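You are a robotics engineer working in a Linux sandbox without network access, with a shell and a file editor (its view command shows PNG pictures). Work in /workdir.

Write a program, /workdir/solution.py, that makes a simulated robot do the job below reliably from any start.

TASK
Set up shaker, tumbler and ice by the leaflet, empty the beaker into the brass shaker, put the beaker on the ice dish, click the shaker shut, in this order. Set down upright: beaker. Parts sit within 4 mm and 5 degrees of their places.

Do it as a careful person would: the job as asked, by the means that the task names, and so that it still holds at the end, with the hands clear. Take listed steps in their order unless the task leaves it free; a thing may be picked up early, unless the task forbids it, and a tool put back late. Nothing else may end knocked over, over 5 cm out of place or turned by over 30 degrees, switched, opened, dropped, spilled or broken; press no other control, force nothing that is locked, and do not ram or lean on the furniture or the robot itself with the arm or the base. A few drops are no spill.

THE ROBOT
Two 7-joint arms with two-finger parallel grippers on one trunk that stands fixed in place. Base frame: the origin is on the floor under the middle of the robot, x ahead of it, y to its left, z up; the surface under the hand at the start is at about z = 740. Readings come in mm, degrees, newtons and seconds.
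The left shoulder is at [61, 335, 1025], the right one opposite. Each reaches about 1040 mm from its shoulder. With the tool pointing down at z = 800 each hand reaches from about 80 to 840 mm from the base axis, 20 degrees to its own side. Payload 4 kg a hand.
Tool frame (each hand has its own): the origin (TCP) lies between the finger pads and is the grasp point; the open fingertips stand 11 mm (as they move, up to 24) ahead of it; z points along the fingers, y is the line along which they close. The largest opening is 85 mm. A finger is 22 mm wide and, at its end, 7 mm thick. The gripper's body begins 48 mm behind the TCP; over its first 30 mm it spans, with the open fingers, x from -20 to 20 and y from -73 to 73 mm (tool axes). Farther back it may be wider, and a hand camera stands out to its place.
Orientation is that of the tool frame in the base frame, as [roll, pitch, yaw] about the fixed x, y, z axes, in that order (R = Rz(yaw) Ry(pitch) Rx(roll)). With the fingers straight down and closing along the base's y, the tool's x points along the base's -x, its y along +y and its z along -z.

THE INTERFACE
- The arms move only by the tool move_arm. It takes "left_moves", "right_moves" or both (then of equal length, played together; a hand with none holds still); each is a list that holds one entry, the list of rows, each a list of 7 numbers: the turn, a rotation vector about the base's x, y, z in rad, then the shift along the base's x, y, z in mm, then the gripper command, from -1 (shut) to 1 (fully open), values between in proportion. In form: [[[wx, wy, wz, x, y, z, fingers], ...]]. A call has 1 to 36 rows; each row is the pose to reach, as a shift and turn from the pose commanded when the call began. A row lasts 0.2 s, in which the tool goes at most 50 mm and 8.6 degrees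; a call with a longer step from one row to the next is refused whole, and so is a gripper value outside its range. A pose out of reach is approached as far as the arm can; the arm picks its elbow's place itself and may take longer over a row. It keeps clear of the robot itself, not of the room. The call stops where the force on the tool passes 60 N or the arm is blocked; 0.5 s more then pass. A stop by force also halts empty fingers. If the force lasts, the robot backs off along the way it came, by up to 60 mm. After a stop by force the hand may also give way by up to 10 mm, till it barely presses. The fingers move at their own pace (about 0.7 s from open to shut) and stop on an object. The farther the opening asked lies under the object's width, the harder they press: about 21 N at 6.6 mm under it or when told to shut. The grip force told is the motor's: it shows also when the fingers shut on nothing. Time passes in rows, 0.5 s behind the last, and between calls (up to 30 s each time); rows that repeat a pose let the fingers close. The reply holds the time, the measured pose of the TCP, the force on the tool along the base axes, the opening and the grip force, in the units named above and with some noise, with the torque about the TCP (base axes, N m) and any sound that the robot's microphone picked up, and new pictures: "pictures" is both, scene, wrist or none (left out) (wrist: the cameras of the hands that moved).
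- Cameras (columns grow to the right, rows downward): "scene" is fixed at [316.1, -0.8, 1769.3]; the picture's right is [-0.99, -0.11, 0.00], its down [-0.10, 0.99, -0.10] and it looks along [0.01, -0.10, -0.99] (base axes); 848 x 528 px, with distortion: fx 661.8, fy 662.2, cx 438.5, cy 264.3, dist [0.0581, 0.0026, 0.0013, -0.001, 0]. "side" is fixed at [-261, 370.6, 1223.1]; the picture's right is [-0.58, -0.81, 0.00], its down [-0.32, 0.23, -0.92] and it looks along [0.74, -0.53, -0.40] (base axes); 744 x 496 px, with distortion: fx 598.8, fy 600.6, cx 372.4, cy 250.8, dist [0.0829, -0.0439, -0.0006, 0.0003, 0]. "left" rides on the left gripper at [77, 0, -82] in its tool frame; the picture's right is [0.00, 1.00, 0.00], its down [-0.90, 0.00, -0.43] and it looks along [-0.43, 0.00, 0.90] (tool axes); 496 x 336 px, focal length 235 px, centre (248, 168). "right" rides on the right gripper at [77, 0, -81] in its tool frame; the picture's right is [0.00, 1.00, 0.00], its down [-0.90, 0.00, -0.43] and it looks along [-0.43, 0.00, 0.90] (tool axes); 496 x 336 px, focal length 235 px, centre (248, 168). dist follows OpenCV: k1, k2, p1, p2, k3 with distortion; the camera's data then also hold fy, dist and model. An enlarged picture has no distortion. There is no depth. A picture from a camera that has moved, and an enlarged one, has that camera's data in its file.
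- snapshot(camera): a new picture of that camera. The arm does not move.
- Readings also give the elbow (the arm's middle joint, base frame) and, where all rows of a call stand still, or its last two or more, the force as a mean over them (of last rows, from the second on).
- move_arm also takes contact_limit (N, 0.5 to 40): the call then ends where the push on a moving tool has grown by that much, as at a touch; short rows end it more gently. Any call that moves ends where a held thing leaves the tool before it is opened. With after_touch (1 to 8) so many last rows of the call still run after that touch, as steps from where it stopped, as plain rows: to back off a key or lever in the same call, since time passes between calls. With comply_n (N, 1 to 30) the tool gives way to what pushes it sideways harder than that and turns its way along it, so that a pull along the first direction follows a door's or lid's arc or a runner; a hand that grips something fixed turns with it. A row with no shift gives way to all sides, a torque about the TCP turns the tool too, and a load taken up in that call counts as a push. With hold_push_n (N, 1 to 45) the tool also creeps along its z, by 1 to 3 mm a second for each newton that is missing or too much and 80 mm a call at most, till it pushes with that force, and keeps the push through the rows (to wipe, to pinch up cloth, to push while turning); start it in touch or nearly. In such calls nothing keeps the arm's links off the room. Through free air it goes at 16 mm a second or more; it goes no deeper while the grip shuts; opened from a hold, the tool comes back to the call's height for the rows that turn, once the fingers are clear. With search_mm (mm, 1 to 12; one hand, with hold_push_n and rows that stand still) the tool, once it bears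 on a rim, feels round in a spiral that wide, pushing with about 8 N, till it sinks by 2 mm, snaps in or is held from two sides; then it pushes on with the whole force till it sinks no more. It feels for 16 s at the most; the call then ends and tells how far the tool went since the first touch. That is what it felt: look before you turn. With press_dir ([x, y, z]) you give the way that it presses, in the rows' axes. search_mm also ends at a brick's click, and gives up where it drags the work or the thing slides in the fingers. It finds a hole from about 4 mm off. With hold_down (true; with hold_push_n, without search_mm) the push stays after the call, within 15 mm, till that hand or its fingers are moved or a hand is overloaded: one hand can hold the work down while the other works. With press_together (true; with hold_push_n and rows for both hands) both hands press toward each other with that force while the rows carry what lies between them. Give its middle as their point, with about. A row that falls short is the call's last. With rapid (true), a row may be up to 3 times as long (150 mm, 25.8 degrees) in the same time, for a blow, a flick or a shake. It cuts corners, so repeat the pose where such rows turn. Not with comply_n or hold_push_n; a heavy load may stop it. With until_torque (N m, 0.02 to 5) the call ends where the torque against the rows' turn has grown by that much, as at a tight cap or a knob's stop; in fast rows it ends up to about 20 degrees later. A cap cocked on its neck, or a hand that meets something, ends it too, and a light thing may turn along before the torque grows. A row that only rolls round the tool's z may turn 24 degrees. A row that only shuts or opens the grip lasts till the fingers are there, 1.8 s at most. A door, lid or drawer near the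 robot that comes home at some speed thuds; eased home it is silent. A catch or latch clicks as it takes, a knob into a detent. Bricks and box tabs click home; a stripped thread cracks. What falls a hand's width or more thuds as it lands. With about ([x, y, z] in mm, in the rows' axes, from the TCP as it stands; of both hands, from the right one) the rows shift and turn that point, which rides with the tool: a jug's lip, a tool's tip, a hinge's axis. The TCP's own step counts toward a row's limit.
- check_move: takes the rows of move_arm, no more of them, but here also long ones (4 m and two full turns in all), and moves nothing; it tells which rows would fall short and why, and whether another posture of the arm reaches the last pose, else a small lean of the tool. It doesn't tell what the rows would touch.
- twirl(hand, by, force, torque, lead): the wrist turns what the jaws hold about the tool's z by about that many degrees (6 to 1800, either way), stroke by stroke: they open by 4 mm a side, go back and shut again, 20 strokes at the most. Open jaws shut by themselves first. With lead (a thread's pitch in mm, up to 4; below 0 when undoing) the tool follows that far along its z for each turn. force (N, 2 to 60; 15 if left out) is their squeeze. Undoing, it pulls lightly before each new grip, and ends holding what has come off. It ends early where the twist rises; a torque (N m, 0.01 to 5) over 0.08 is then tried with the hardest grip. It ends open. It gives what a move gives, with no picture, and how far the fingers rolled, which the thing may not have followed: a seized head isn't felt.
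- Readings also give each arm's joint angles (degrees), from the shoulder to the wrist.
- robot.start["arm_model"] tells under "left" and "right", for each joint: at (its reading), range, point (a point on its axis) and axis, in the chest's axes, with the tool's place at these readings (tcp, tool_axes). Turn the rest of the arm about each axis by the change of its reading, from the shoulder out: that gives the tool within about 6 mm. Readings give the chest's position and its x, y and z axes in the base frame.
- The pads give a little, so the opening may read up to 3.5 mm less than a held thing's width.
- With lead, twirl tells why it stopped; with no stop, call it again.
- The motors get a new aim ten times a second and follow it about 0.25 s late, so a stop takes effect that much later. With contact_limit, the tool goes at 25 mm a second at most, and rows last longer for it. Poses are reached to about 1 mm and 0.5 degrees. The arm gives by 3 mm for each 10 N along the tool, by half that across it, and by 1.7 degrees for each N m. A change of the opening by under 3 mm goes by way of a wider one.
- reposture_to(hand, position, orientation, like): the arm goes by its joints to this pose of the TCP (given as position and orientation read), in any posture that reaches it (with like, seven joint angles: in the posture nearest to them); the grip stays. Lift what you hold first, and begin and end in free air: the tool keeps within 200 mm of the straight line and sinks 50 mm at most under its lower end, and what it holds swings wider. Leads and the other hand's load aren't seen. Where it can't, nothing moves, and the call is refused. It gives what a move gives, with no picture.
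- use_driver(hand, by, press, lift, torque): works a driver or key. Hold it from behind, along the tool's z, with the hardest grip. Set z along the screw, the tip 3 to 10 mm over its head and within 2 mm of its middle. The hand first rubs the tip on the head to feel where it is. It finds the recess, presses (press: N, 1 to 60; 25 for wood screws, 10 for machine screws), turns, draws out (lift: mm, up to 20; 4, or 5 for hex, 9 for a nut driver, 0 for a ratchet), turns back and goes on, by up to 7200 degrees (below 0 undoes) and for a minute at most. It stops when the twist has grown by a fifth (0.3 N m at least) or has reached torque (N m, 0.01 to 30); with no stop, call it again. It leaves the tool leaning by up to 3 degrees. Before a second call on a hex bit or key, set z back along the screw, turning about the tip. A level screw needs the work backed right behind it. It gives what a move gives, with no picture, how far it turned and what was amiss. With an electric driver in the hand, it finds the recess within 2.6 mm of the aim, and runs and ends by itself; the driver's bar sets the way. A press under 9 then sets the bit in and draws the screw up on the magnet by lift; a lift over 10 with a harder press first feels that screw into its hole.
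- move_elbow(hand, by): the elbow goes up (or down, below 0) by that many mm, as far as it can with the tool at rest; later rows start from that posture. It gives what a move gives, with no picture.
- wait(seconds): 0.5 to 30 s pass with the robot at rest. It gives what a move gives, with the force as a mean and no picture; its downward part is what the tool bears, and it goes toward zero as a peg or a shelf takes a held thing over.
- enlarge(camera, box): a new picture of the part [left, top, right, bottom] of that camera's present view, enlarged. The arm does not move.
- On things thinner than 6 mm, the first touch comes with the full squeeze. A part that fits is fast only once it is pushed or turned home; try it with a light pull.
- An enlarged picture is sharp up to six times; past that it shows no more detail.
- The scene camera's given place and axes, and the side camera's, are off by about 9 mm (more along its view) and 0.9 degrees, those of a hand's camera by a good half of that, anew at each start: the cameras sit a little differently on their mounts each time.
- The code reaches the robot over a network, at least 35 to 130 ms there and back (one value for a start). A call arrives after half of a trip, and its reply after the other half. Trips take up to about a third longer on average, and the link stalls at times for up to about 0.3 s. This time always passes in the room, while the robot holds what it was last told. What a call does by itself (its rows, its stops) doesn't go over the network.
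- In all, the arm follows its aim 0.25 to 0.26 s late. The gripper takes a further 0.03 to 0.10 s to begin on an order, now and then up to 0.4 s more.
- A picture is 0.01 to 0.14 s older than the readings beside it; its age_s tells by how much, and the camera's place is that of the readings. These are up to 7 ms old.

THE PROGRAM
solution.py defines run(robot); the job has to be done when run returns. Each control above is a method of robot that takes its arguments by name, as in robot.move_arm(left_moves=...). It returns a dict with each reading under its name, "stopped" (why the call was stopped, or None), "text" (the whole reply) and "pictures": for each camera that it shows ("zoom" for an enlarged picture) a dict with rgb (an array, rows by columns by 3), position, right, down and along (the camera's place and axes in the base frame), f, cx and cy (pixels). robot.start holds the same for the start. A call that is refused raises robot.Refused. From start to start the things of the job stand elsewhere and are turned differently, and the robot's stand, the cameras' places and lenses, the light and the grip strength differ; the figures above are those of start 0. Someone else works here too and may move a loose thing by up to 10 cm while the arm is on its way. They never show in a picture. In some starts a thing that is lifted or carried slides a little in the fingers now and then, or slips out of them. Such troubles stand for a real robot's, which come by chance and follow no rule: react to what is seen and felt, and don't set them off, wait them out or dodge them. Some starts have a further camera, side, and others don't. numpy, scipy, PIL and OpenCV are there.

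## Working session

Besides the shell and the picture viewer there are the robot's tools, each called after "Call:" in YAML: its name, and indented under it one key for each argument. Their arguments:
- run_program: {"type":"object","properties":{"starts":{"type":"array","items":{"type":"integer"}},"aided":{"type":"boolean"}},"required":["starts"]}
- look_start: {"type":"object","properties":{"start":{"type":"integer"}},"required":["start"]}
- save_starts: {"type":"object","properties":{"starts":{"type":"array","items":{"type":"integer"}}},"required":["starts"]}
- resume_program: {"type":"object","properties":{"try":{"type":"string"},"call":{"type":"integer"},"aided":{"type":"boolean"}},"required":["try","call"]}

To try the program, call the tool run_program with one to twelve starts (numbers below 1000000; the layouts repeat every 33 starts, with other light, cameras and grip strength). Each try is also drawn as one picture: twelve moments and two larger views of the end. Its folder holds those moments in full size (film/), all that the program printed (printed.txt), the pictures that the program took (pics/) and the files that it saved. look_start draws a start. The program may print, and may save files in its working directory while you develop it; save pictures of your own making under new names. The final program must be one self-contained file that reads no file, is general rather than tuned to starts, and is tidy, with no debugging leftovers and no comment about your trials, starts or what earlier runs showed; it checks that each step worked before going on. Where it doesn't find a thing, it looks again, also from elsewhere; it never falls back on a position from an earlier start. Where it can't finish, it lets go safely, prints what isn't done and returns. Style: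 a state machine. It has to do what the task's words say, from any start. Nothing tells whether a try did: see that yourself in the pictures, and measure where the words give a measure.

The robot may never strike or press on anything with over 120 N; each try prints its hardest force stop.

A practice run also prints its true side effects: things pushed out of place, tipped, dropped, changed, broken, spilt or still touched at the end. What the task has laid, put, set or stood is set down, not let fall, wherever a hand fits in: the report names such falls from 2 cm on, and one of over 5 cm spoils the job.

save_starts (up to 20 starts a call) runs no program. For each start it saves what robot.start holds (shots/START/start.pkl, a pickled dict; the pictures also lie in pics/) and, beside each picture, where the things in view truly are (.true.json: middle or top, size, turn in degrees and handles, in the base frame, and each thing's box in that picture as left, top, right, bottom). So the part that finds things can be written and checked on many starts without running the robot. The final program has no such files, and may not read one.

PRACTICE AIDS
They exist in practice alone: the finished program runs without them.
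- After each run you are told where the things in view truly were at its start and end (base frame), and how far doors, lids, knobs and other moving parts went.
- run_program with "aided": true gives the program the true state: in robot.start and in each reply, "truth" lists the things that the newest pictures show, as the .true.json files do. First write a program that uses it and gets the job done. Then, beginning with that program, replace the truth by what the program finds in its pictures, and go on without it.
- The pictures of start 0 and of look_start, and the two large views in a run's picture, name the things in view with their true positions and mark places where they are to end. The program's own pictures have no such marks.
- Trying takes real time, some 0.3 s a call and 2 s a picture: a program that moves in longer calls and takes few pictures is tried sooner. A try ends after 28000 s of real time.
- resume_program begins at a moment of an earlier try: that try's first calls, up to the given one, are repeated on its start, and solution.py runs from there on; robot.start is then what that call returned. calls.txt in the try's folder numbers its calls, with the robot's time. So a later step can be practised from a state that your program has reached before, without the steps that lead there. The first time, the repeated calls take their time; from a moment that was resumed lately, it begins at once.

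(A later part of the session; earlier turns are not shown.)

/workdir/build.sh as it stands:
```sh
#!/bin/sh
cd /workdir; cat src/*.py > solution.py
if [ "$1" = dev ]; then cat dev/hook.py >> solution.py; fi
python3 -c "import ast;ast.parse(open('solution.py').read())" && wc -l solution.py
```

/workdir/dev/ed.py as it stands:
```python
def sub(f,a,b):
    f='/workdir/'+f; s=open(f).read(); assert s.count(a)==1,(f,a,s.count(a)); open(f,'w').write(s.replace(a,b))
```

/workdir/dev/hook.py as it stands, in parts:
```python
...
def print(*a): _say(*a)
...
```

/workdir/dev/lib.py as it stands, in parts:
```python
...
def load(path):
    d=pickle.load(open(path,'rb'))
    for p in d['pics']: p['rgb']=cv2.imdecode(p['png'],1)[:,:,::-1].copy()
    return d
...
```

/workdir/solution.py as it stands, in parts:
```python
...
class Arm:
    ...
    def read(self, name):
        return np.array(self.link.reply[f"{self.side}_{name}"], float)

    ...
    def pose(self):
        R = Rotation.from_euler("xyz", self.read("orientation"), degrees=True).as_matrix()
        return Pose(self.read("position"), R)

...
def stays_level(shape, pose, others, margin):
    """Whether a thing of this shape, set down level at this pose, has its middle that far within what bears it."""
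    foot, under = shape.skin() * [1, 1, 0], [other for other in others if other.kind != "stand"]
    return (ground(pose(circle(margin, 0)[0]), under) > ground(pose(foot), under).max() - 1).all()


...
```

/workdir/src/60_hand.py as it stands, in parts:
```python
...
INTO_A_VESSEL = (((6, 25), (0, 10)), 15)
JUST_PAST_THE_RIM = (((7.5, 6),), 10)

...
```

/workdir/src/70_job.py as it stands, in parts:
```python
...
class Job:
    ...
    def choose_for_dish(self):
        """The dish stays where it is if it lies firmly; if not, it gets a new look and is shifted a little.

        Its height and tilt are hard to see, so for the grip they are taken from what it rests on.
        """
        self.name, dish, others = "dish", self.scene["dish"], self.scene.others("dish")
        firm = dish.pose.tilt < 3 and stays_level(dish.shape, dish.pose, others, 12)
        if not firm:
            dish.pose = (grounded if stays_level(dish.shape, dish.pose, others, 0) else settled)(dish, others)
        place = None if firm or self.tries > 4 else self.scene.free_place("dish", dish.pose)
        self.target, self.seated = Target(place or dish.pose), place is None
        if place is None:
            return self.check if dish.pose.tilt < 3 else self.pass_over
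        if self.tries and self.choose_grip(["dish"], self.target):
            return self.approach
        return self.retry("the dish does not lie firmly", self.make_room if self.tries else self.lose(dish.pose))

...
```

```bash
cd /workdir && cat > dev/y9.py <<'E'
import glob,pickle,numpy as np,sys
np.set_printoptions(suppress=True,precision=1)
for f in sorted(glob.glob('/workdir/runs/086*/log.pkl')):
    L=pickle.load(open(f,'rb'))['log']; base=None
    for i,(name,k,r) in enumerate(L):
        if not isinstance(r,dict) or not r.get('truth') or name!='move_arm': continue
        T=r['truth']; g=lambda s:[t for t in T if s in t['name']]
        if not g('brass') or not g('lid'): continue
        sh=np.array(g('brass')[0]['centre']); l=np.array(g('lid')[0]['centre'])
        s='left' if 'left_moves' in k else 'right'
        if np.hypot(*(l-sh)[:2])>8 or r[s+'_grip_width']>58: continue
        F=np.array(r[s+'_wrist_force']);
        if k.get('contact_limit')==2.5 and base is not None:
            print(f[19:28],i,l-sh*[1,1,0],F-base[0],'sh',(sh-base[1])[:2],g('brass')[0]['tilt'],'stop' if r['stopped'] else '')
        base=(F,sh)
print(r['text'][:900])
E
python3 dev/y9.py | awk '$5<905.5 || NR>48'; sed -n '/^class Arm/,$p' src/10_arm.py
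```

```text
tart1002/ 362 [ -2.   1. 908.] [ 0.9 -0.8  0.1] sh [0. 0.] 0 
tart1002/ 369 [  0.   2. 906.] [1.5 0.8 1.5] sh [0. 0.] 0 stop
tart1002/ 376 [ -1.   2. 906.] [ 0.8 -0.8  0.8] sh [0. 0.] 0 stop
tart1002/ 383 [ -1.  -2. 901.] [-0.6 -0.4 -0.7] sh [0. 0.] 0 
tart1002/ 390 [ -1.   0. 901.] [1.6 0.3 0.6] sh [0. 0.] 0 
tart1002/ 397 [ -1.  -1. 908.] [ 0.2 -0.2 -0.1] sh [0. 0.] 0 
tart1002/ 404 [ -1.   0. 904.] [-0.5 -0.6 -1.3] sh [0. 0.] 0 
tart1002/ 411 [  1.   1. 906.] [-0.3 -0.5 -0.6] sh [0. 0.] 0 
tart1002/ 418 [  1.   0. 908.] [-0.4  0.  -0.1] sh [0. 0.] 0 
tart1002/ 425 [  1.   0. 906.] [ 0.2 -0.2 -0.1] sh [0. 0.] 0 
tart1002/ 432 [ -1.   3. 906.] [ 0.5 -0.2  0.7] sh [0. 0.] 0 stop
tart1002/ 439 [ -1.   1. 905.] [2.4 0.8 2.4] sh [0. 0.] 0 
tart1013/ 357 [  0.   1. 904.] [-1.   0.6  0.6] sh [0. 0.] 0 
tart1013/ 364 [  0.  -1. 903.] [ 1.3  1.7 -0.5] sh [0. 0.] 0 
tart1013/ 371 [  0.  -1. 908.] [ 0.3  0.2 -1.5] sh [0. 0.] 0 
tart1013/ 378 [  1.  -2. 906.] [-0.5 -0.6 -1. ] sh [0. 0.] 0 
tart1013/ 385 [ -2.  -1. 907.] [-1.3 -0.2 -0.2] sh [0. 0.] 0 
tart1013/ 392 [  0.  -2. 903.] [-0.1  1.6 -0.2] sh [0. 0.] 0 
tart1013/ 399 [  1.   2. 906.] [-0.8  1.2 -0.6] sh [0. 0.] 0 
tart1013/ 406 [  0.   1. 908.] [ 0.6 -0.4 -0.6] sh [0. 0.] 0 
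tart1013/ 413 [  2.   2. 906.] [0.  0.2 1. ] sh [0. 0.] 0 stop
tart1013/ 420 [  0.   0. 900.] [-0.1 -0.4 -1.3] sh [0. 0.] 0 
tart1013/ 427 [  1.  -2. 906.] [-1.3  0.6 -0.7] sh [0. 0.] 0 
tart1013/ 434 [  2.   2. 906.] [-0.1 -0.6  0.1] sh [0. 0.] 0 stop
tart1046/ 346 [ -1.  -2. 907.] [ 0.4  1.  -0.8] sh [0. 0.] 0 
tart1046/ 353 [ -1.   0. 902.] [ 0.3 -0.4 -1.3] sh [0. 0.] 0 
tart1046/ 360 [  1.  -1. 905.] [ 0.5 -2.1  1.6] sh [0. 0.] 0 stop
tart1046/ 367 [  0.   1. 902.] [-0.7  0.1  0.2] sh [0. 0.] 0 
tart1046/ 374 [  1.  -1. 908.] [ 1.   1.2 -0.6] sh [0. 0.] 0 
tart1046/ 381 [ -1.   0. 900.] [ 1.5 -0.4 -0.1] sh [-1.  0.] 0 
tart1046/ 388 [ -2.   1. 908.] [-1.2 -1.7  0.4] sh [0. 0.] 0 
tart1046/ 395 [  2.   1. 907.] [ 0.6  0.4 -1.7] sh [0. 0.] 0 
tart1046/ 402 [  0.   2. 906.] [-0.2 -0.1  1.5] sh [0. 0.] 0 stop
tart1046/ 409 [ -1.   0. 902.] [0.3 0.7 0.3] sh [0. 0.] 0 
tart1046/ 416 [ -1.  -2. 907.] [ 0.4 -0.3  1. ] sh [0. 0.] 0 
tart1046/ 423 [  0.   0. 906.] [ 0.   0.2 -1. ] sh [0. 0.] 0 
tart1079/ 311 [  0.  -1. 901.] [-0.1  0.3 -0.4] sh [0. 0.] 0 
tart1079/ 318 [ -1.   1. 905.] [-0.6 -0.5  0.4] sh [0. 0.] 0 
tart1079/ 325 [  2.  -1. 909.] [ 0.6  0.6 -0.3] sh [0. 0.] 0 
tart1079/ 332 [  0.   3. 907.] [ 0.4 -1.2  0.8] sh [0. 0.] 0 
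tart1079/ 339 [  0.   0. 902.] [ 0.  -0.5  0. ] sh [0. 0.] 0 
tart1079/ 346 [ -1.   0. 903.] [-0.3 -0.5  0.3] sh [0. 0.] 0 
tart1079/ 353 [  1.   1. 907.] [-0.5  0.1  1.7] sh [0. 0.] 0 
tart1079/ 360 [ -2.  -1. 906.] [-0.3 -0.2  0.6] sh [0. 0.] 0 stop
tart1079/ 367 [ -2.   1. 905.] [0.2 0.3 0.2] sh [0. 0.] 0 stop
tart1079/ 374 [  0.   0. 908.] [ 0.1  0.  -0.8] sh [0. 0.] 0 
tart1079/ 381 [  1.   1. 906.] [-0.3  0.4  1.7] sh [0. 0.] 0 stop
tart1079/ 388 [ -3.   2. 908.] [-0.5  1.2 -1.9] sh [0. 0.] 0 
clock: 551.8
left_position: [369.5, 616.3, 1044.9]
left_orientation: [179.8, 0.0, 42.1]
left_wrist_force: [-0.5, -0.4, 0.8]
left_mean force: [0.18, 0.22, 0.05]
left_moment: [0.04, -0.01, 0.01]
left_grip_width: 84.6
left_grasp_force: 0.0
left_joint angles: [-12.4, 18.4, 42.4, 88.8, -12.8, 77.7, 14.0]
left_elbow: [190.9, 366.1, 1420.6]
right_position: [468.5, -72.6, 946.8]
right_orientation: [-180.0, -0.7, 15.1]
right_wrist_force: [-0.5, -0.7, -0.7]
right_mean force: [0.18, 0.09, -0.64]
right_moment: [0.02, 0.05, 0.03]
right_grip_width: 38.9
right_grasp_force: 37.5
right_joint angles: [25.8, 28.5, -9.8, 88.2, 5.5, 63.0, -21.7]
right_elbow: [240.5, -248.3, 1396.3]
right joints allow a turn about the tool's z of: [210.0, -240.0]
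chest position: [0.0, -0.1, 1024.7]
chest axes: [[1.0, 0.0, 0.0], [0.0, 1.0, 0.0], [0.0, 0.0, 1.0]]
class Arm:
    """Moves one arm through poses given in the base frame; wall is the y of the wall on the robot's right."""

    def __init__(self, link, side):
        self.link, self.side = link, side
        self.sign = 1 if side == "left" else -1
        start = link.robot.start
        self.kinematics = Kinematics(start["arm_model"][side], np.array(start["chest position"], float))
        self.aim, self.opening, self.wall = self.pose, FULL_OPENING, -np.inf

    def read(self, name):
        return np.array(self.link.reply[f"{self.side}_{name}"], float)

    @property
    def pose(self):
        R = Rotation.from_euler("xyz", self.read("orientation"), degrees=True).as_matrix()
        return Pose(self.read("position"), R)

    @property
    def joints(self):
        return self.read("joint angles")

    @property
    def width(self):
        return float(self.read("grip_width"))

    @property
    def elbow_room(self):
        return self.read("elbow")[1] - self.wall

    def outward(self, point):
        """The azimuth at which the point lies from the shoulder."""
        return azimuth_of(point - self.kinematics.shoulder)

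    def allowing_for_sag(self, pose):
        """What to aim at so that the tool gets to the pose, going by how it misses its present aim."""
        return Pose(pose.p + self.aim.p - self.pose.p, self.aim.R @ self.pose.R.T @ pose.R)

    def rows(self, poses):
        fingers = float(np.clip(2 * self.opening / FULL_OPENING - 1, -1, 1))
        rows = [[*map(float, rotvec(a.R @ self.aim.R.T)), *map(float, a.p - self.aim.p), fingers] for a in poses]
        return {f"{self.side}_moves": [rows]}

    def reaches(self, poses):
        """Whether the robot itself finds all these poses in reach, one after the other."""
        return "every row is in reach" in self.link.call("check_move", **self.rows(poses))["text"]

    def play(self, poses, **options):
        """One call with a row for each pose; tells why it stopped, if it did."""
        stopped = self.link.call("move_arm", **self.rows(poses), **options)["stopped"]
        distance, angle = self.pose.gap(poses[-1])
        if distance > (20 if "contact_limit" in options else 8) or angle > 4:
            stopped = stopped or "the arm fell short"
        self.aim = self.pose if stopped else poses[-1]
        return stopped

    def move(self, *way, speed=220.0, spin=40.0, gently=False, rest=0, **options):
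        """Goes along straight lines through the poses; gently, it eases in and out."""
        corners = [self.aim, *way]
        gaps = np.array([a.gap(b) for a, b in zip(corners, corners[1:])])
        times = np.concatenate([[0], np.cumsum(np.maximum(gaps[:, 0] / speed, gaps[:, 1] / spin) + 1e-6)])
        count = int(np.ceil(times[-1] / 0.2)) + (3 if gently else 0)
        pace = np.ones(count)
        if gently:
            pace = np.minimum(1, np.minimum(np.arange(1, count + 1), np.arange(count, 0, -1)) / 4)
        poses = []
        for t in times[-1] * np.cumsum(pace) / pace.sum():
            k = min(np.searchsorted(times, t), len(way)) - 1
            poses.append(corners[k].towards(corners[k + 1], min(1, (t - times[k]) / (times[k + 1] - times[k]))))
        poses += [way[-1]] * rest
        stopped = None
        while poses and not stopped:
            count, room = MOST_ROWS if options else self.rows_at_once(poses[:MOST_ROWS]), self.elbow_room
            stopped, poses = self.play(poses[:count], **options), poses[count:]
            if self.elbow_room < 210 and not stopped and not options:
                self.link.call("move_elbow", hand=self.side, by=120)
                stopped = "the elbow is too near the wall" if self.elbow_room < min(room, 100) else None
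        return stopped

    def rows_at_once(self, poses):
        """All that a call takes; or just a few, where the elbow, which picks its own way, may swing out to the wall."""
        ways = (poses[:len(poses) // 2 + 1], poses)
        postures = np.vstack([self.kinematics.follow(self.joints, [way[::-3][::-1]])[0] for way in ways])
        foreseen = self.kinematics.forward(postures)[2][:, 3, 1].min() - self.wall
        return MOST_ROWS if min(foreseen, self.elbow_room) > 250 else max(1, int(self.elbow_room - 70) // 65)

    def set_fingers(self, opening):
        self.opening = opening
        self.play([self.aim])

    def reposture(self, pose, like):
        angles = Rotation.from_matrix(pose.R).as_euler("xyz", degrees=True)
        try:
            self.link.call("reposture_to", hand=self.side, position=pose.p.tolist(),
                           orientation=angles.tolist(), like=[float(a) for a in like])
        except self.link.robot.Refused:
            return False
        self.aim = self.pose
        return self.pose.gap(pose)[0] < 10


class Link:
    """Calls the robot, keeps its newest readings and counts the clicks it hears."""

    def __init__(self, robot):
        self.robot, self.reply, self.clicks = robot, robot.start, 0

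    def call(self, name, **arguments):
        reply = getattr(self.robot, name)(**arguments)
        self.reply = {**self.reply, **reply}
        sounds = [line for line in reply.get("text", "").splitlines() if "heard" in line]
        self.clicks += any("snap" in line or "click" in line for line in sounds)
        return reply
```

```bash
cd /workdir && cat > dev/z1.py <<'E'
import glob,re
for f in sorted(glob.glob('runs/0[67]*_start4*/calls.txt')):
    n=int(f.split('start')[1][:3])
    if n<414 or int(f[5:8]) in range(69,74) or int(f[5:8])==79: continue
    C=[l.split() for l in open(f) if l[0].isdigit()]; t=[float(c[1]) for c in C]; k=[c[3][0] for c in C]
    dd=[i for i in range(len(k)-3) if ''.join(k[i:i+4])=='meem']
    i=dd[-2]+3; j=k.index('c',i)
    print(n,' '.join('e' if k[m]=='e' else f'{t[m]-t[m-1]:.1f}' for m in range(i,j)))
E
python3 dev/z1.py; grep -h -A12 "choose lid" runs/06[3-6]*/log.txt | grep "down" | cut -c1-80 | head -30
```

```text
414 1.8 1.4 1.5 1.0 1.9
415 1.8 1.4 1.6 1.2 2.0
416 1.8 1.3 1.6 1.4 2.0
417 1.8 1.2 1.6 1.2 2.0
418 1.8 1.4 1.6 1.1 2.0
419 1.8 1.3 1.6 1.2 2.0
420 1.8 1.4 1.6 1.2 2.0
421 1.8 1.2 1.7 1.0 1.9
422 1.8 1.2 1.6 1.0 2.0
423 1.8 1.4 1.6 1.0 2.0
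424 1.8 1.3 1.6 1.0 1.9
425 1.8 1.6 1.6 1.0 2.0
426 1.9 1.2 1.6 1.1 2.1
427 1.8 1.2 1.6 1.2 2.0
428 1.8 1.2 1.7 1.2 2.0
429 1.8 1.3 1.6 1.1 2.0
430 1.8 1.5 1.8 1.1 2.0
431 1.8 1.2 1.6 1.0 2.0
432 1.6 1.4 1.8 1.1 2.0
433 1.8 1.5 1.6 1.0 2.0
434 1.8 1.4 1.9 0.9 2.0
435 1.6 1.4 1.6 1.0 2.1
436 1.8 1.4 1.6 1.0 2.0
437 1.8 1.2 1.4 1.0 2.0
438 1.8 1.4 1.7 1.0 2.0
439 1.7 1.6 1.3 1.0 1.9
440 1.8 1.2 1.5 1.0 2.0
441 1.8 1.4 2.6 1.1 2.0 3.0 11.6
442 1.9 1.1 1.8 1.1 2.0
443 1.6 1.5 2.0 1.0 2.0
444 1.8 1.2 2.0 1.2 2.0
445 1.8 1.2 1.5 1.2 2.0
446 1.8 1.4 1.5 1.0 2.0
447 1.7 1.2 1.6 1.1 2.0
448 1.8 1.5 1.6 1.1 2.1
449 1.8 1.3 1.6 1.2 1.9
450 1.6 1.4 1.7 1.2 2.0
451 1.8 1.2 1.8 1.0 2.0
452 1.9 1.2 1.7 1.2 2.1
453 1.6 1.2 1.6 1.0 2.0
454 1.8 1.3 1.6 1.2 1.9
455 1.8 1.3 1.6 1.1 2.0
456 1.8 1.5 1.4 1.2 2.0
  #317 down [-0.5  0.6  6.8] head 15 miss 0 [ 0.1 -2.  -0.4]
```

```bash
cd /workdir && cat dev/y8.py && python3 - <<'E'
exec(open('dev/ed.py').read())
sub('src/70_job.py','''            dish.pose = (grounded if stays_level(dish.shape, dish.pose, others, 0) else settled)(dish, others)
''','''            tipped = dish.pose.tilt >= 3 and not stays_level(dish.shape, dish.pose, others, 0)
            dish.pose = (settled if tipped else grounded)(dish, others)
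''')
sub('src/60_hand.py','(((7.5, 6),), 10)','(((7, 6),), 8.7)')
E
./build.sh && timeout 200 python3 dev/y8.py; awk 'length>125' solution.py | wc -l
```

```text
__name__='x'
exec(open('/workdir/dev/y4.py').read())
o=j.scene.others()
for x,yaw in ((349.8,84),(358,84),(330,84),(355,30),(345,0),(340,60),(362,90)):
    t=time.time(); th=j.scene.things['dish']=Thing('dish',Pose([x,91,742],tilted(5,180)@turn(UP,yaw))); th.pose=settled(th,o); t=time.time()-t; place=j.scene.free_place('dish',th.pose)
    print(x,yaw,th.centre,th.pose.axis,round(th.pose.tilt),place and place.p,place and [len(h.ways_to_take('dish',th,[Target(place)])) for h in (j.left,j.right)],round(t,2))
2314 solution.py
349.8 84 [349.41  91.   751.04] [-0.14  0.    0.99] 8 [380.03  91.   750.  ] [6, 5] 0.02
358 84 [357.61  91.   752.76] [-0.17  0.    0.98] 10 [382.39  91.   750.  ] [6, 6] 0.02
330 84 [329.61  91.   750.23] [-0.12  0.    0.99] 7 [312.16  91.   740.  ] [0, 0] 0.02
355 30 [354.61  91.   752.5 ] [-0.08  0.02  1.  ] 5 [378.99  90.9  750.  ] [5, 5] 0.02
345 0 [344.61  91.   749.68] [-0.05  0.    1.  ] 3 [380.84  91.   750.  ] [4, 5] 0.02
340 60 [339.61  91.   751.77] [-0.09  0.    1.  ] 5 [382.  91. 750.] [6, 5] 0.02
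362 90 [361.61  91.   749.73] [-0.14  0.    0.99] 8 [380.23  91.   750.  ] [6, 6] 0.02
0
```

```bash
cd /workdir && ./build.sh && cp solution.py dev/final_D.py && cp -r src src_v9 && python3 -m pyflakes solution.py 2>&1 | head; tail -5 solution.py
```

```text
2314 solution.py
python3.13: No module named pyflakes
        print("Not done: " + "; ".join(step.words for step in undone) if undone else "The job is done.")


def run(robot):
    Job(robot).run()
```

Call:
run_program:
  starts: [485,486,479,474,457,458,459]

```text
start 485: the program ran to its end; ended at 699 s after 518 calls; force stops 0; side effects: cobbler cap on the floor; picture: runs/087_start485/film.png
truly, at the start (base frame, mm): brass shaker middle [516.0, 60.0, 809.0], turned -90.0 degrees; low tumbler middle [572.0, -201.0, 786.0], turned 95.0 degrees; big ice cube middle [430.0, 167.0, 768.0], turned -161.0 degrees; big ice cube middle [435.0, 115.0, 768.0], turned -161.0 degrees; big ice cube middle [405.0, 46.0, 768.0], turned -1.0 degrees; beaker middle [518.0, 238.0, 796.0], turned -76.0 degrees; ice dish middle [349.0, 91.0, 752.0], turned 84.0 degrees; strainer insert middle [570.0, -364.0, 763.0], turned 115.0 degrees; domed shaker lid middle [435.0, -467.0, 776.0], turned -17.0 degrees; shaker cap middle [348.0, -171.0, 758.0], turned 81.0 degrees; slate stand middle [468.0, -120.0, 760.0], turned -90.0 degrees; shaker board middle [468.0, -120.0, 745.0], turned -90.0 degrees
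truly, at the end (base frame, mm): brass shaker middle [469.0, -72.0, 817.0], turned -90.0 degrees; low tumbler middle [468.0, -173.0, 794.0], turned 47.0 degrees; big ice cube middle [467.0, -173.0, 784.0], turned 105.0 degrees; big ice cube middle [468.0, -72.0, 817.0], turned -19.0 degrees; big ice cube middle [471.0, -72.0, 780.0], turned 0.0 degrees; beaker middle [379.0, 91.0, 810.0], turned -82.0 degrees; ice dish middle [379.0, 92.0, 754.0], turned 85.0 degrees; strainer insert middle [469.0, -72.0, 882.0], turned 123.0 degrees; domed shaker lid middle [469.0, -72.0, 896.0], turned -7.0 degrees; shaker cap middle [825.0, -81.0, 23.0], turned -14.0 degrees
Done: the shaker in the large well
Done: the tumbler in the small well
Done: the first cube in the shaker
Done: the second cube in the shaker
Done: the third cube in the tumbler
Trouble: the dish does not lie firmly
Done: the ice dish lying level
Done: the beaker emptied into the shaker and stood on the dish
Trouble: the fingers do not hold the strainer as they should
Done: the strainer in the shaker
Done: the lid clicked on
Trouble: the cap slipped out of the fingers
Trouble: the arm fell short
Not found: cap
Not done: the cap clicked on

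start 486: the program ran to its end; ended at 998 s after 844 calls; force stops 0; side effects: none; picture: runs/087_start486/film.png
truly, at the start (base frame, mm): brass shaker middle [602.0, 100.0, 804.0], turned -66.0 degrees; low tumbler middle [593.0, -250.0, 782.0], turned 168.0 degrees; big ice cube middle [469.0, 298.0, 758.0], turned 11.0 degrees; big ice cube middle [336.0, 192.0, 772.0], turned 12.0 degrees; big ice cube middle [412.0, 134.0, 772.0], turned 39.0 degrees; beaker middle [616.0, 198.0, 796.0], turned -86.0 degrees; ice dish middle [375.0, 166.0, 754.0], turned -46.0 degrees; strainer insert middle [602.0, -365.0, 759.0], turned 163.0 degrees; domed shaker lid middle [399.0, -297.0, 779.0], turned 78.0 degrees; shaker cap middle [350.0, -77.0, 758.0], turned 121.0 degrees; slate stand middle [468.0, -70.0, 760.0], turned -90.0 degrees; shaker board middle [468.0, -70.0, 745.0], turned -90.0 degrees
truly, at the end (base frame, mm): brass shaker middle [468.0, -23.0, 817.0], turned -48.0 degrees; low tumbler middle [467.0, -125.0, 794.0], turned 156.0 degrees; big ice cube middle [469.0, -23.0, 817.0], turned 1.0 degrees; big ice cube middle [469.0, -25.0, 780.0], turned -1.0 degrees; big ice cube middle [467.0, -125.0, 784.0], turned 90.0 degrees; beaker middle [375.0, 165.0, 810.0], turned -92.0 degrees; ice dish middle [375.0, 166.0, 754.0], turned -46.0 degrees; strainer insert middle [468.0, -22.0, 882.0], turned 166.0 degrees; domed shaker lid middle [468.0, -23.0, 896.0], turned 84.0 degrees; shaker cap middle [56.0, -167.0, 58.0], turned 129.0 degrees
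Done: the shaker in the large well
Done: the tumbler in the small well
Done: the first cube in the shaker
Done: the second cube in the shaker
Done: the third cube in the tumbler
Done: the ice dish lying level
Done: the beaker emptied into the shaker and stood on the dish
Done: the strainer in the shaker
Trouble: the lid does not sit in the fingers as it should
Trouble: the lid slipped out of the fingers
Done: the lid clicked on
Trouble: the cap slipped out of the fingers
Trouble: the cap has fallen over
Trouble: the cap is not where it was
Trouble: the cap has fallen over
Trouble: the cap is not where it was
Trouble: the cap has fallen over
Trouble: the cap is not where it was
Trouble: the cap has fallen over
Not done: the cap clicked on

start 479: the program ran to its end; ended at 575 s after 398 calls; force stops 0; side effects: none; picture: runs/087_start479/film.png
truly, at the start (base frame, mm): brass shaker middle [548.0, 72.0, 809.0], turned -78.0 degrees; low tumbler middle [589.0, -284.0, 783.0], turned 107.0 degrees; big ice cube middle [404.0, 172.0, 776.0], turned -3.0 degrees; big ice cube middle [408.0, 82.0, 768.0], turned 2.0 degrees; big ice cube middle [405.0, 45.0, 768.0], turned 1.0 degrees; beaker middle [568.0, 251.0, 796.0], turned -96.0 degrees; ice dish middle [425.0, 214.0, 754.0], turned -82.0 degrees; strainer insert middle [585.0, -169.0, 761.0], turned 82.0 degrees; domed shaker lid middle [515.0, -486.0, 774.0], turned -172.0 degrees; shaker cap middle [319.0, -419.0, 752.0], turned -5.0 degrees; slate stand middle [468.0, -120.0, 760.0], turned -90.0 degrees; shaker board middle [468.0, -120.0, 745.0], turned -90.0 degrees
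truly, at the end (base frame, mm): brass shaker middle [469.0, -72.0, 817.0], turned -79.0 degrees; low tumbler middle [468.0, -173.0, 794.0], turned 105.0 degrees; big ice cube middle [470.0, -72.0, 780.0], turned 0.0 degrees; big ice cube middle [467.0, -173.0, 784.0], turned 0.0 degrees; big ice cube middle [468.0, -71.0, 817.0], turned 0.0 degrees; beaker middle [423.0, 189.0, 810.0], turned -104.0 degrees; ice dish middle [423.0, 190.0, 754.0], turned -83.0 degrees; strainer insert middle [469.0, -72.0, 882.0], turned 82.0 degrees; domed shaker lid middle [469.0, -72.0, 896.0], turned -165.0 degrees; shaker cap middle [469.0, -72.0, 919.0], turned -5.0 degrees
Done: the shaker in the large well
Done: the tumbler in the small well
Done: the first cube in the shaker
Done: the second cube in the shaker
Done: the third cube in the tumbler
Trouble: the dish does not lie firmly
Done: the ice dish lying level
Done: the beaker emptied into the shaker and stood on the dish
Done: the strainer in the shaker
Done: the lid clicked on
Done: the cap clicked on
The job is done.

start 474: the program ran to its end; ended at 561 s after 401 calls; force stops 0; side effects: none; picture: runs/087_start474/film.png
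truly, at the start (base frame, mm): brass shaker middle [519.0, 39.0, 809.0], turned -140.0 degrees; low tumbler middle [560.0, -319.0, 776.0], turned -94.0 degrees; big ice cube middle [353.0, 120.0, 776.0], turned -3.0 degrees; big ice cube middle [353.0, 58.0, 776.0], turned 4.0 degrees; big ice cube middle [358.0, -3.0, 777.0], turned -1.0 degrees; beaker middle [427.0, 212.0, 796.0], turned 75.0 degrees; ice dish middle [325.0, 89.0, 754.0], turned -90.0 degrees; strainer insert middle [365.0, -538.0, 754.0], turned 92.0 degrees; domed shaker lid middle [277.0, -437.0, 775.0], turned -175.0 degrees; shaker cap middle [433.0, -455.0, 762.0], turned -19.0 degrees; slate stand middle [418.0, -170.0, 760.0], turned -90.0 degrees; shaker board middle [418.0, -170.0, 745.0], turned -90.0 degrees
truly, at the end (base frame, mm): brass shaker middle [418.0, -122.0, 817.0], turned -109.0 degrees; low tumbler middle [416.0, -225.0, 794.0], turned -93.0 degrees; big ice cube middle [417.0, -224.0, 784.0], turned -21.0 degrees; big ice cube middle [418.0, -120.0, 780.0], turned 0.0 degrees; big ice cube middle [418.0, -121.0, 817.0], turned 0.0 degrees; beaker middle [325.0, 88.0, 810.0], turned 56.0 degrees; ice dish middle [325.0, 89.0, 754.0], turned -90.0 degrees; strainer insert middle [418.0, -122.0, 882.0], turned 111.0 degrees; domed shaker lid middle [418.0, -122.0, 896.0], turned -175.0 degrees; shaker cap middle [418.0, -122.0, 919.0], turned -20.0 degrees
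Trouble: the shaker slipped out of the fingers
Done: the shaker in the large well
Done: the tumbler in the small well
Done: the first cube in the shaker
Done: the second cube in the shaker
Done: the third cube in the tumbler
Trouble: the dish does not lie firmly
Done: the ice dish lying level
Done: the beaker emptied into the shaker and stood on the dish
Done: the strainer in the shaker
Done: the lid clicked on
Done: the cap clicked on
The job is done.

start 457: the program ran to its end; ended at 534 s after 354 calls; force stops 0; side effects: none; picture: runs/087_start457/film.png
truly, at the start (base frame, mm): brass shaker middle [535.0, 116.0, 809.0], turned -94.0 degrees; low tumbler middle [594.0, -235.0, 782.0], turned -5.0 degrees; big ice cube middle [405.0, 220.0, 772.0], turned -3.0 degrees; big ice cube middle [420.0, 162.0, 772.0], turned 8.0 degrees; big ice cube middle [404.0, 97.0, 776.0], turned -2.0 degrees; beaker middle [609.0, 223.0, 796.0], turned 67.0 degrees; ice dish middle [423.0, 169.0, 754.0], turned 97.0 degrees; strainer insert middle [564.0, -378.0, 763.0], turned -7.0 degrees; domed shaker lid middle [330.0, -143.0, 775.0], turned 123.0 degrees; shaker cap middle [403.0, -409.0, 759.0], turned -172.0 degrees; slate stand middle [468.0, -70.0, 760.0], turned -90.0 degrees; shaker board middle [468.0, -70.0, 745.0], turned -90.0 degrees
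truly, at the end (base frame, mm): brass shaker middle [469.0, -24.0, 817.0], turned -90.0 degrees; low tumbler middle [468.0, -123.0, 794.0], turned -24.0 degrees; big ice cube middle [469.0, -124.0, 784.0], turned -4.0 degrees; big ice cube middle [469.0, -24.0, 817.0], turned 0.0 degrees; big ice cube middle [472.0, -24.0, 780.0], turned 0.0 degrees; beaker middle [422.0, 167.0, 810.0], turned 56.0 degrees; ice dish middle [423.0, 169.0, 754.0], turned 97.0 degrees; strainer insert middle [469.0, -24.0, 882.0], turned -7.0 degrees; domed shaker lid middle [469.0, -24.0, 896.0], turned 125.0 degrees; shaker cap middle [469.0, -24.0, 919.0], turned -169.0 degrees
Done: the shaker in the large well
Done: the tumbler in the small well
Done: the first cube in the shaker
Done: the second cube in the shaker
Done: the third cube in the tumbler
Done: the ice dish lying level
Done: the beaker emptied into the shaker and stood on the dish
Done: the strainer in the shaker
Done: the lid clicked on
Done: the cap clicked on
The job is done.

start 458: the program ran to its end; ended at 695 s after 714 calls; force stops 0; side effects: none; picture: runs/087_start458/film.png
truly, at the start (base frame, mm): brass shaker middle [612.0, 2.0, 777.0], turned 116.0 degrees; low tumbler middle [516.0, -258.0, 786.0], turned 176.0 degrees; big ice cube middle [356.0, 124.0, 768.0], turned 2.0 degrees; big ice cube middle [358.0, 84.0, 768.0], turned -8.0 degrees; big ice cube middle [363.0, 25.0, 772.0], turned -31.0 degrees; beaker middle [512.0, 153.0, 806.0], turned 148.0 degrees; ice dish middle [342.0, 18.0, 754.0], turned -5.0 degrees; strainer insert middle [453.0, -515.0, 760.0], turned -106.0 degrees; domed shaker lid middle [280.0, -324.0, 775.0], turned 82.0 degrees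; shaker cap middle [297.0, -225.0, 758.0], turned -147.0 degrees; slate stand middle [418.0, -170.0, 760.0], turned -90.0 degrees; shaker board middle [418.0, -170.0, 745.0], turned -90.0 degrees
truly, at the end (base frame, mm): brass shaker middle [418.0, -124.0, 817.0], turned 53.0 degrees; low tumbler middle [418.0, -223.0, 794.0], turned 131.0 degrees; big ice cube middle [356.0, 124.0, 768.0], turned 2.0 degrees; big ice cube middle [358.0, 84.0, 768.0], turned -8.0 degrees; big ice cube middle [363.0, 25.0, 772.0], turned -31.0 degrees; beaker middle [512.0, 153.0, 806.0], turned 148.0 degrees; ice dish middle [342.0, 18.0, 754.0], turned -5.0 degrees; strainer insert middle [453.0, -515.0, 760.0], turned -106.0 degrees; domed shaker lid middle [280.0, -324.0, 775.0], turned 82.0 degrees; shaker cap middle [296.0, -225.0, 758.0], turned -147.0 degrees
Trouble: a cube is not borne out
Trouble: a cube is not borne out
Trouble: a cube is not borne out
Done: the shaker in the large well
Done: the tumbler in the small well
Trouble: the cube 2 is not where it was
Trouble: there is no room to handle the cube
Trouble: there is no room to handle the cube
Trouble: there is no room to handle the cube
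Trouble: there is no room to handle the cube
Trouble: there is no room to handle the cube
Trouble: there is no room to handle the cube
Trouble: there is no room to handle the cube
Not done: the first cube in the shaker; the second cube in the shaker; the third cube in the tumbler; the ice dish lying level; the beaker emptied into the shaker and stood on the dish; the strainer in the shaker; the lid clicked on; the cap clicked on

start 459: the program ran to its end; ended at 613 s after 454 calls; force stops 0; side effects: none; picture: runs/087_start459/film.png
truly, at the start (base frame, mm): brass shaker middle [799.0, 102.0, 796.0], turned 87.0 degrees; low tumbler middle [748.0, -45.0, 781.0], turned 164.0 degrees; big ice cube middle [555.0, 270.0, 772.0], turned -3.0 degrees; big ice cube middle [555.0, 208.0, 772.0], turned 4.0 degrees; big ice cube middle [555.0, 146.0, 772.0], turned -1.0 degrees; beaker middle [716.0, 275.0, 806.0], turned 79.0 degrees; ice dish middle [555.0, 208.0, 754.0], turned -90.0 degrees; strainer insert middle [760.0, -289.0, 754.0], turned 161.0 degrees; domed shaker lid middle [480.0, -304.0, 775.0], turned -103.0 degrees; shaker cap middle [645.0, -392.0, 752.0], turned -87.0 degrees; slate stand middle [618.0, -20.0, 760.0], turned -90.0 degrees; shaker board middle [618.0, -20.0, 745.0], turned -90.0 degrees
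truly, at the end (base frame, mm): brass shaker middle [619.0, 27.0, 817.0], turned 92.0 degrees; low tumbler middle [619.0, -74.0, 794.0], turned -163.0 degrees; big ice cube middle [618.0, 27.0, 780.0], turned 0.0 degrees; big ice cube middle [618.0, 27.0, 817.0], turned 0.0 degrees; big ice cube middle [618.0, -74.0, 784.0], turned -1.0 degrees; beaker middle [534.0, 197.0, 810.0], turned 64.0 degrees; ice dish middle [533.0, 198.0, 754.0], turned -89.0 degrees; strainer insert middle [620.0, 27.0, 882.0], turned 178.0 degrees; domed shaker lid middle [619.0, 27.0, 896.0], turned -121.0 degrees; shaker cap middle [619.0, 27.0, 920.0], turned -87.0 degrees
Done: the shaker in the large well
Trouble: the tumbler is not where it was
Done: the tumbler in the small well
Done: the first cube in the shaker
Done: the second cube in the shaker
Done: the third cube in the tumbler
Trouble: the dish is not at its place
Trouble: the fingers do not hold the dish as they should
Done: the ice dish lying level
Done: the beaker emptied into the shaker and stood on the dish
Done: the strainer in the shaker
Done: the lid clicked on
Done: the cap clicked on
The job is done.
```

View /workdir/runs/087_start458/film.png

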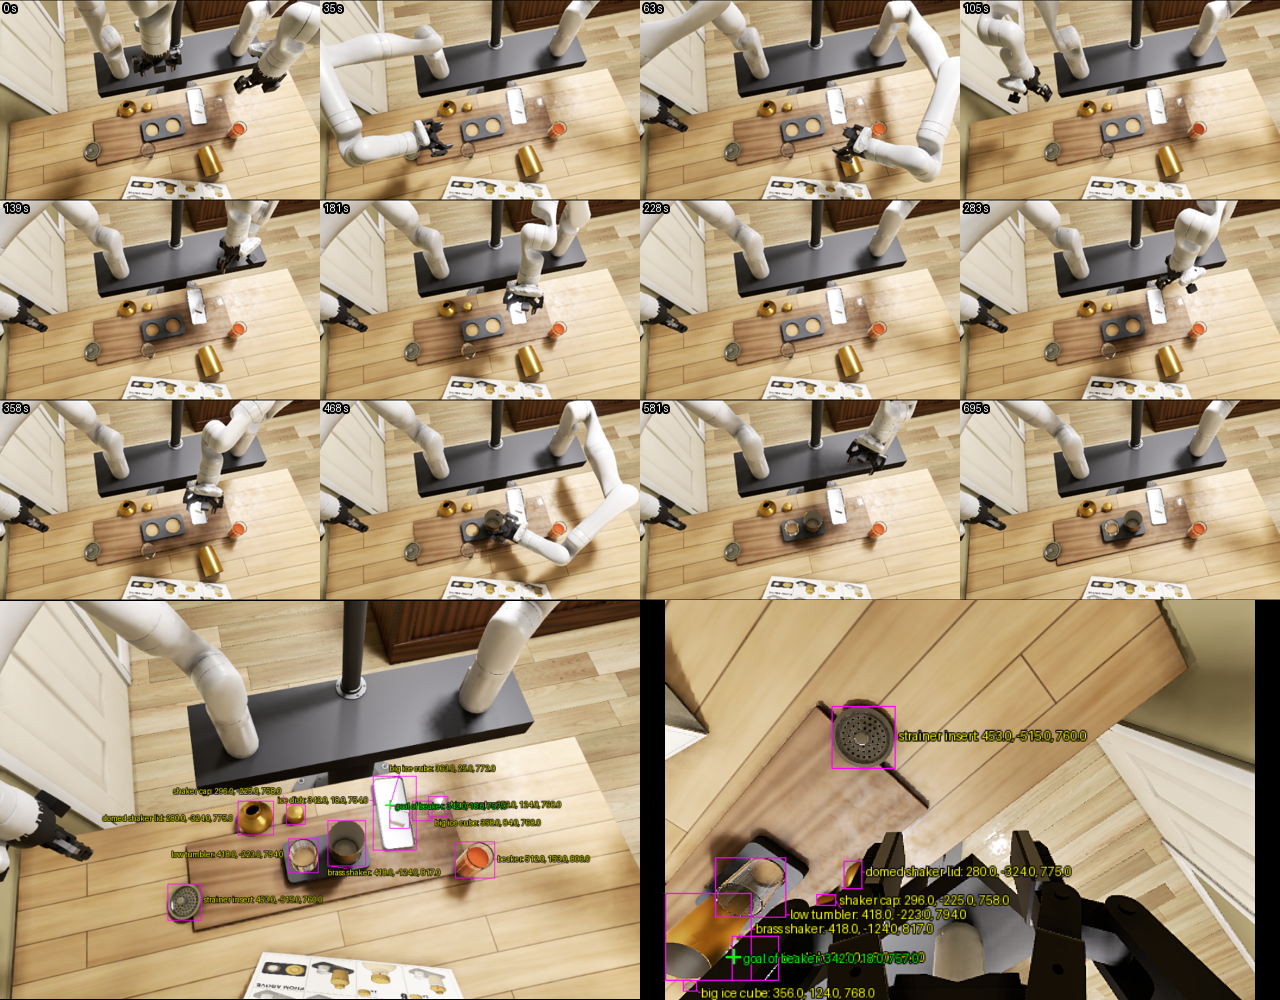

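View /workdir/runs/087_start486/film.png

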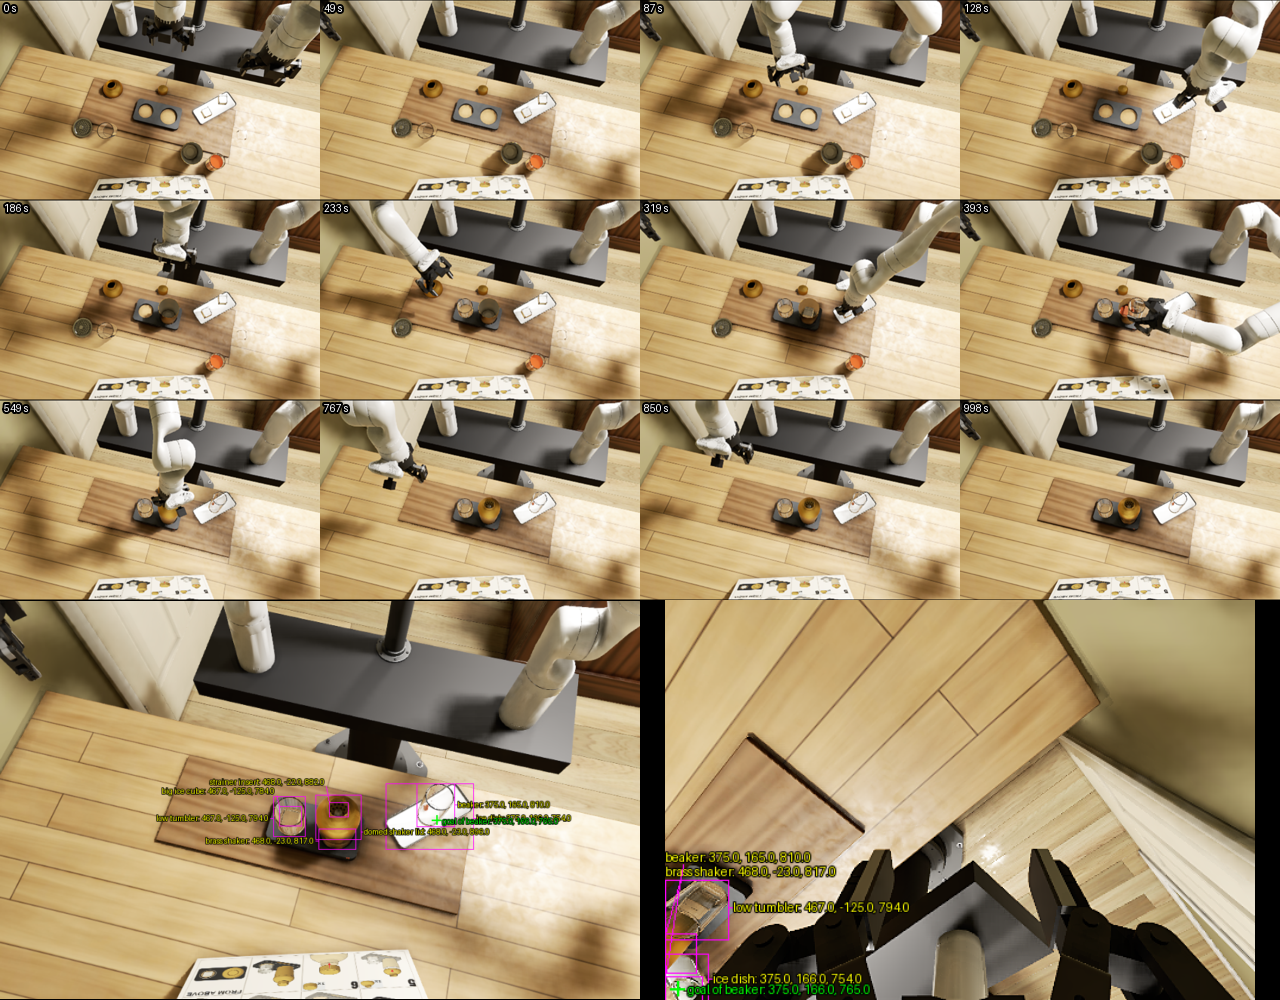

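```bash
cd /workdir; nproc; free -g | head -2; ls runs/087_start458/pics | grep -c png; ls runs/087_start458/pics | grep png | head -130 | cut -c1-3 | tr '\n' ' '; echo; ls dev; cat runs/087_start458/pics/$(ls runs/087_start458/pics | grep zoom.json | head -1); sed -n 276,303p src/70_job.py
```

```text
2
               total        used        free      shared  buff/cache   available
Mem:               3           0           3           0           0           3
407
000 000 000 000 013 014 015 016 020 021 022 023 026 027 028 029 033 034 035 036 039 040 041 042 046 047 048 049 055 056 057 058 062 063 064 065 068 069 070 071 075 076 077 078 081 082 083 084 088 089 090 091 095 096 097 098 102 103 104 105 108 109 110 111 115 116 117 118 124 125 126 127 130 131 132 133 137 138 139 140 143 144 145 146 150 151 152 153 156 157 158 159 163 164 165 166 169 170 171 172 178 179 180 181 184 185 186 187 190 191 192 193 197 198 199 200 204 207 210 214 215 216 217 220 221 222 223 227 228 229 
base.py
calls.py
ed.py
final_A.py
final_B.py
final_C.py
final_D.py
hook.py
lib.py
m1.py
mkp.py
near.py
res.py
show.py
sum.py
t1.py
t10.py
t11.py
t12.py
t13.py
t14.py
t15.py
t16.py
t17.py
t18.py
t19.py
t2.py
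t20.py
t21.py
t22.py
t23.py
t24.py
t25.py
t26.py
t27.py
t28.py
t28b.py
t29.py
t3.py
t30.py
t31.py
t32.py
t33.py
t34.py
t35.py
t36.py
t37.py
t38.py
t39.py
t4.py
t40.py
t41.py
t42.py
t43.py
t44.py
t45.py
t46.py
t47.py
t5.py
t50.py
t51.py
t52.py
t53.py
t54.py
t55.py
t56.py
t57.py
t58.py
t59.py
t6.py
t60.py
t61.py
t62.py
t63.py
t64.py
t7.py
t8.py
t9.py
t_kin.py
tr.py
u1.py
u10.py
u11.py
u12.py
u13.py
u14.py
u15.py
u16.py
u17.py
u18.py
u19.py
u2.py
u20.py
u21.py
u22.py
u23.py
u24.py
u25.py
u26.py
u27.py
u28.py
u29.py
u3.py
u30.py
u31.py
u32.py
u33.py
u34.py
u35.py
u36.py
u4.py
u5.py
u50.py
u51.py
u52.py
u53.py
u6.py
u7.py
u8.py
u9.py
v1.py
v2.py
v3.py
v4.py
v5.py
v6.py
v7.py
v8.py
v9.py
w1.py
w2.py
w3.py
x1.py
x2.py
x3.py
x4.py
x5.py
xb.py
xd.py
xl.py
xp.py
xq.py
xr.py
xs.py
y0.py
y1.py
y2.py
y3.py
y4.py
y5.py
y6.py
y7.py
y8.py
y9.py
z1.py
            return self.approach
        return self.retry("the dish does not lie firmly", self.make_room if self.tries else self.lose(dish.pose))

    def set_upright(self):
        """Stands a fallen thing up at a free place; if no grip does that, it is first laid so that one will."""
        name, self.setting_aside = self.step.kind, True
        fallen = self.scene[name].pose
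        place = self.scene.free_place(name, fallen, room=110) or self.scene.free_place(name, fallen)
        if place is None:
            return self.make_room
        if self.choose_grip([name], Target(place)):
            return self.approach
        laid = [Thing(name, Pose(place.p, tilted(HALF_WAY_TILTS[name], a))) for a in range(0, 360, 45)]
        laid = [Thing(name, grounded(thing, self.scene.others()).shifted(3 * UP)) for thing in laid]
        laid.sort(key=lambda thing: min((way[0] for hand in (self.left, self.right)
                                         for way in hand.ways_to_take(name, thing, [Target(place)])), default=np.inf))
        return self.approach if any(self.choose_grip([name], Target(thing.pose)) for thing in laid) else self.make_room

    def make_room(self):
        """Sets aside the loose thing nearest to the step's thing or its target; failing that, the thing itself."""
        own = next(name for name in self.loose() if kind_of(name) == self.step.kind)
        crowded = np.vstack([pose(SHAPES[self.step.kind].skin()) for pose in (self.scene[own].pose, self.target.pose)])
        gaps = {name: self.scene[name].distance(crowded).min() for name in self.loose("leaflet", "dish", own)}
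        self.setting_aside = True
        for name in sorted((name for name in gaps if gaps[name] < 50), key=gaps.get) + [own]:
            pose = self.scene[name].pose
            place = self.scene.free_place(name, pose)
            if place and (place.gap(pose)[0] > 10 or pose.tilt > 6) and self.choose_grip([name], Target(place)):
```

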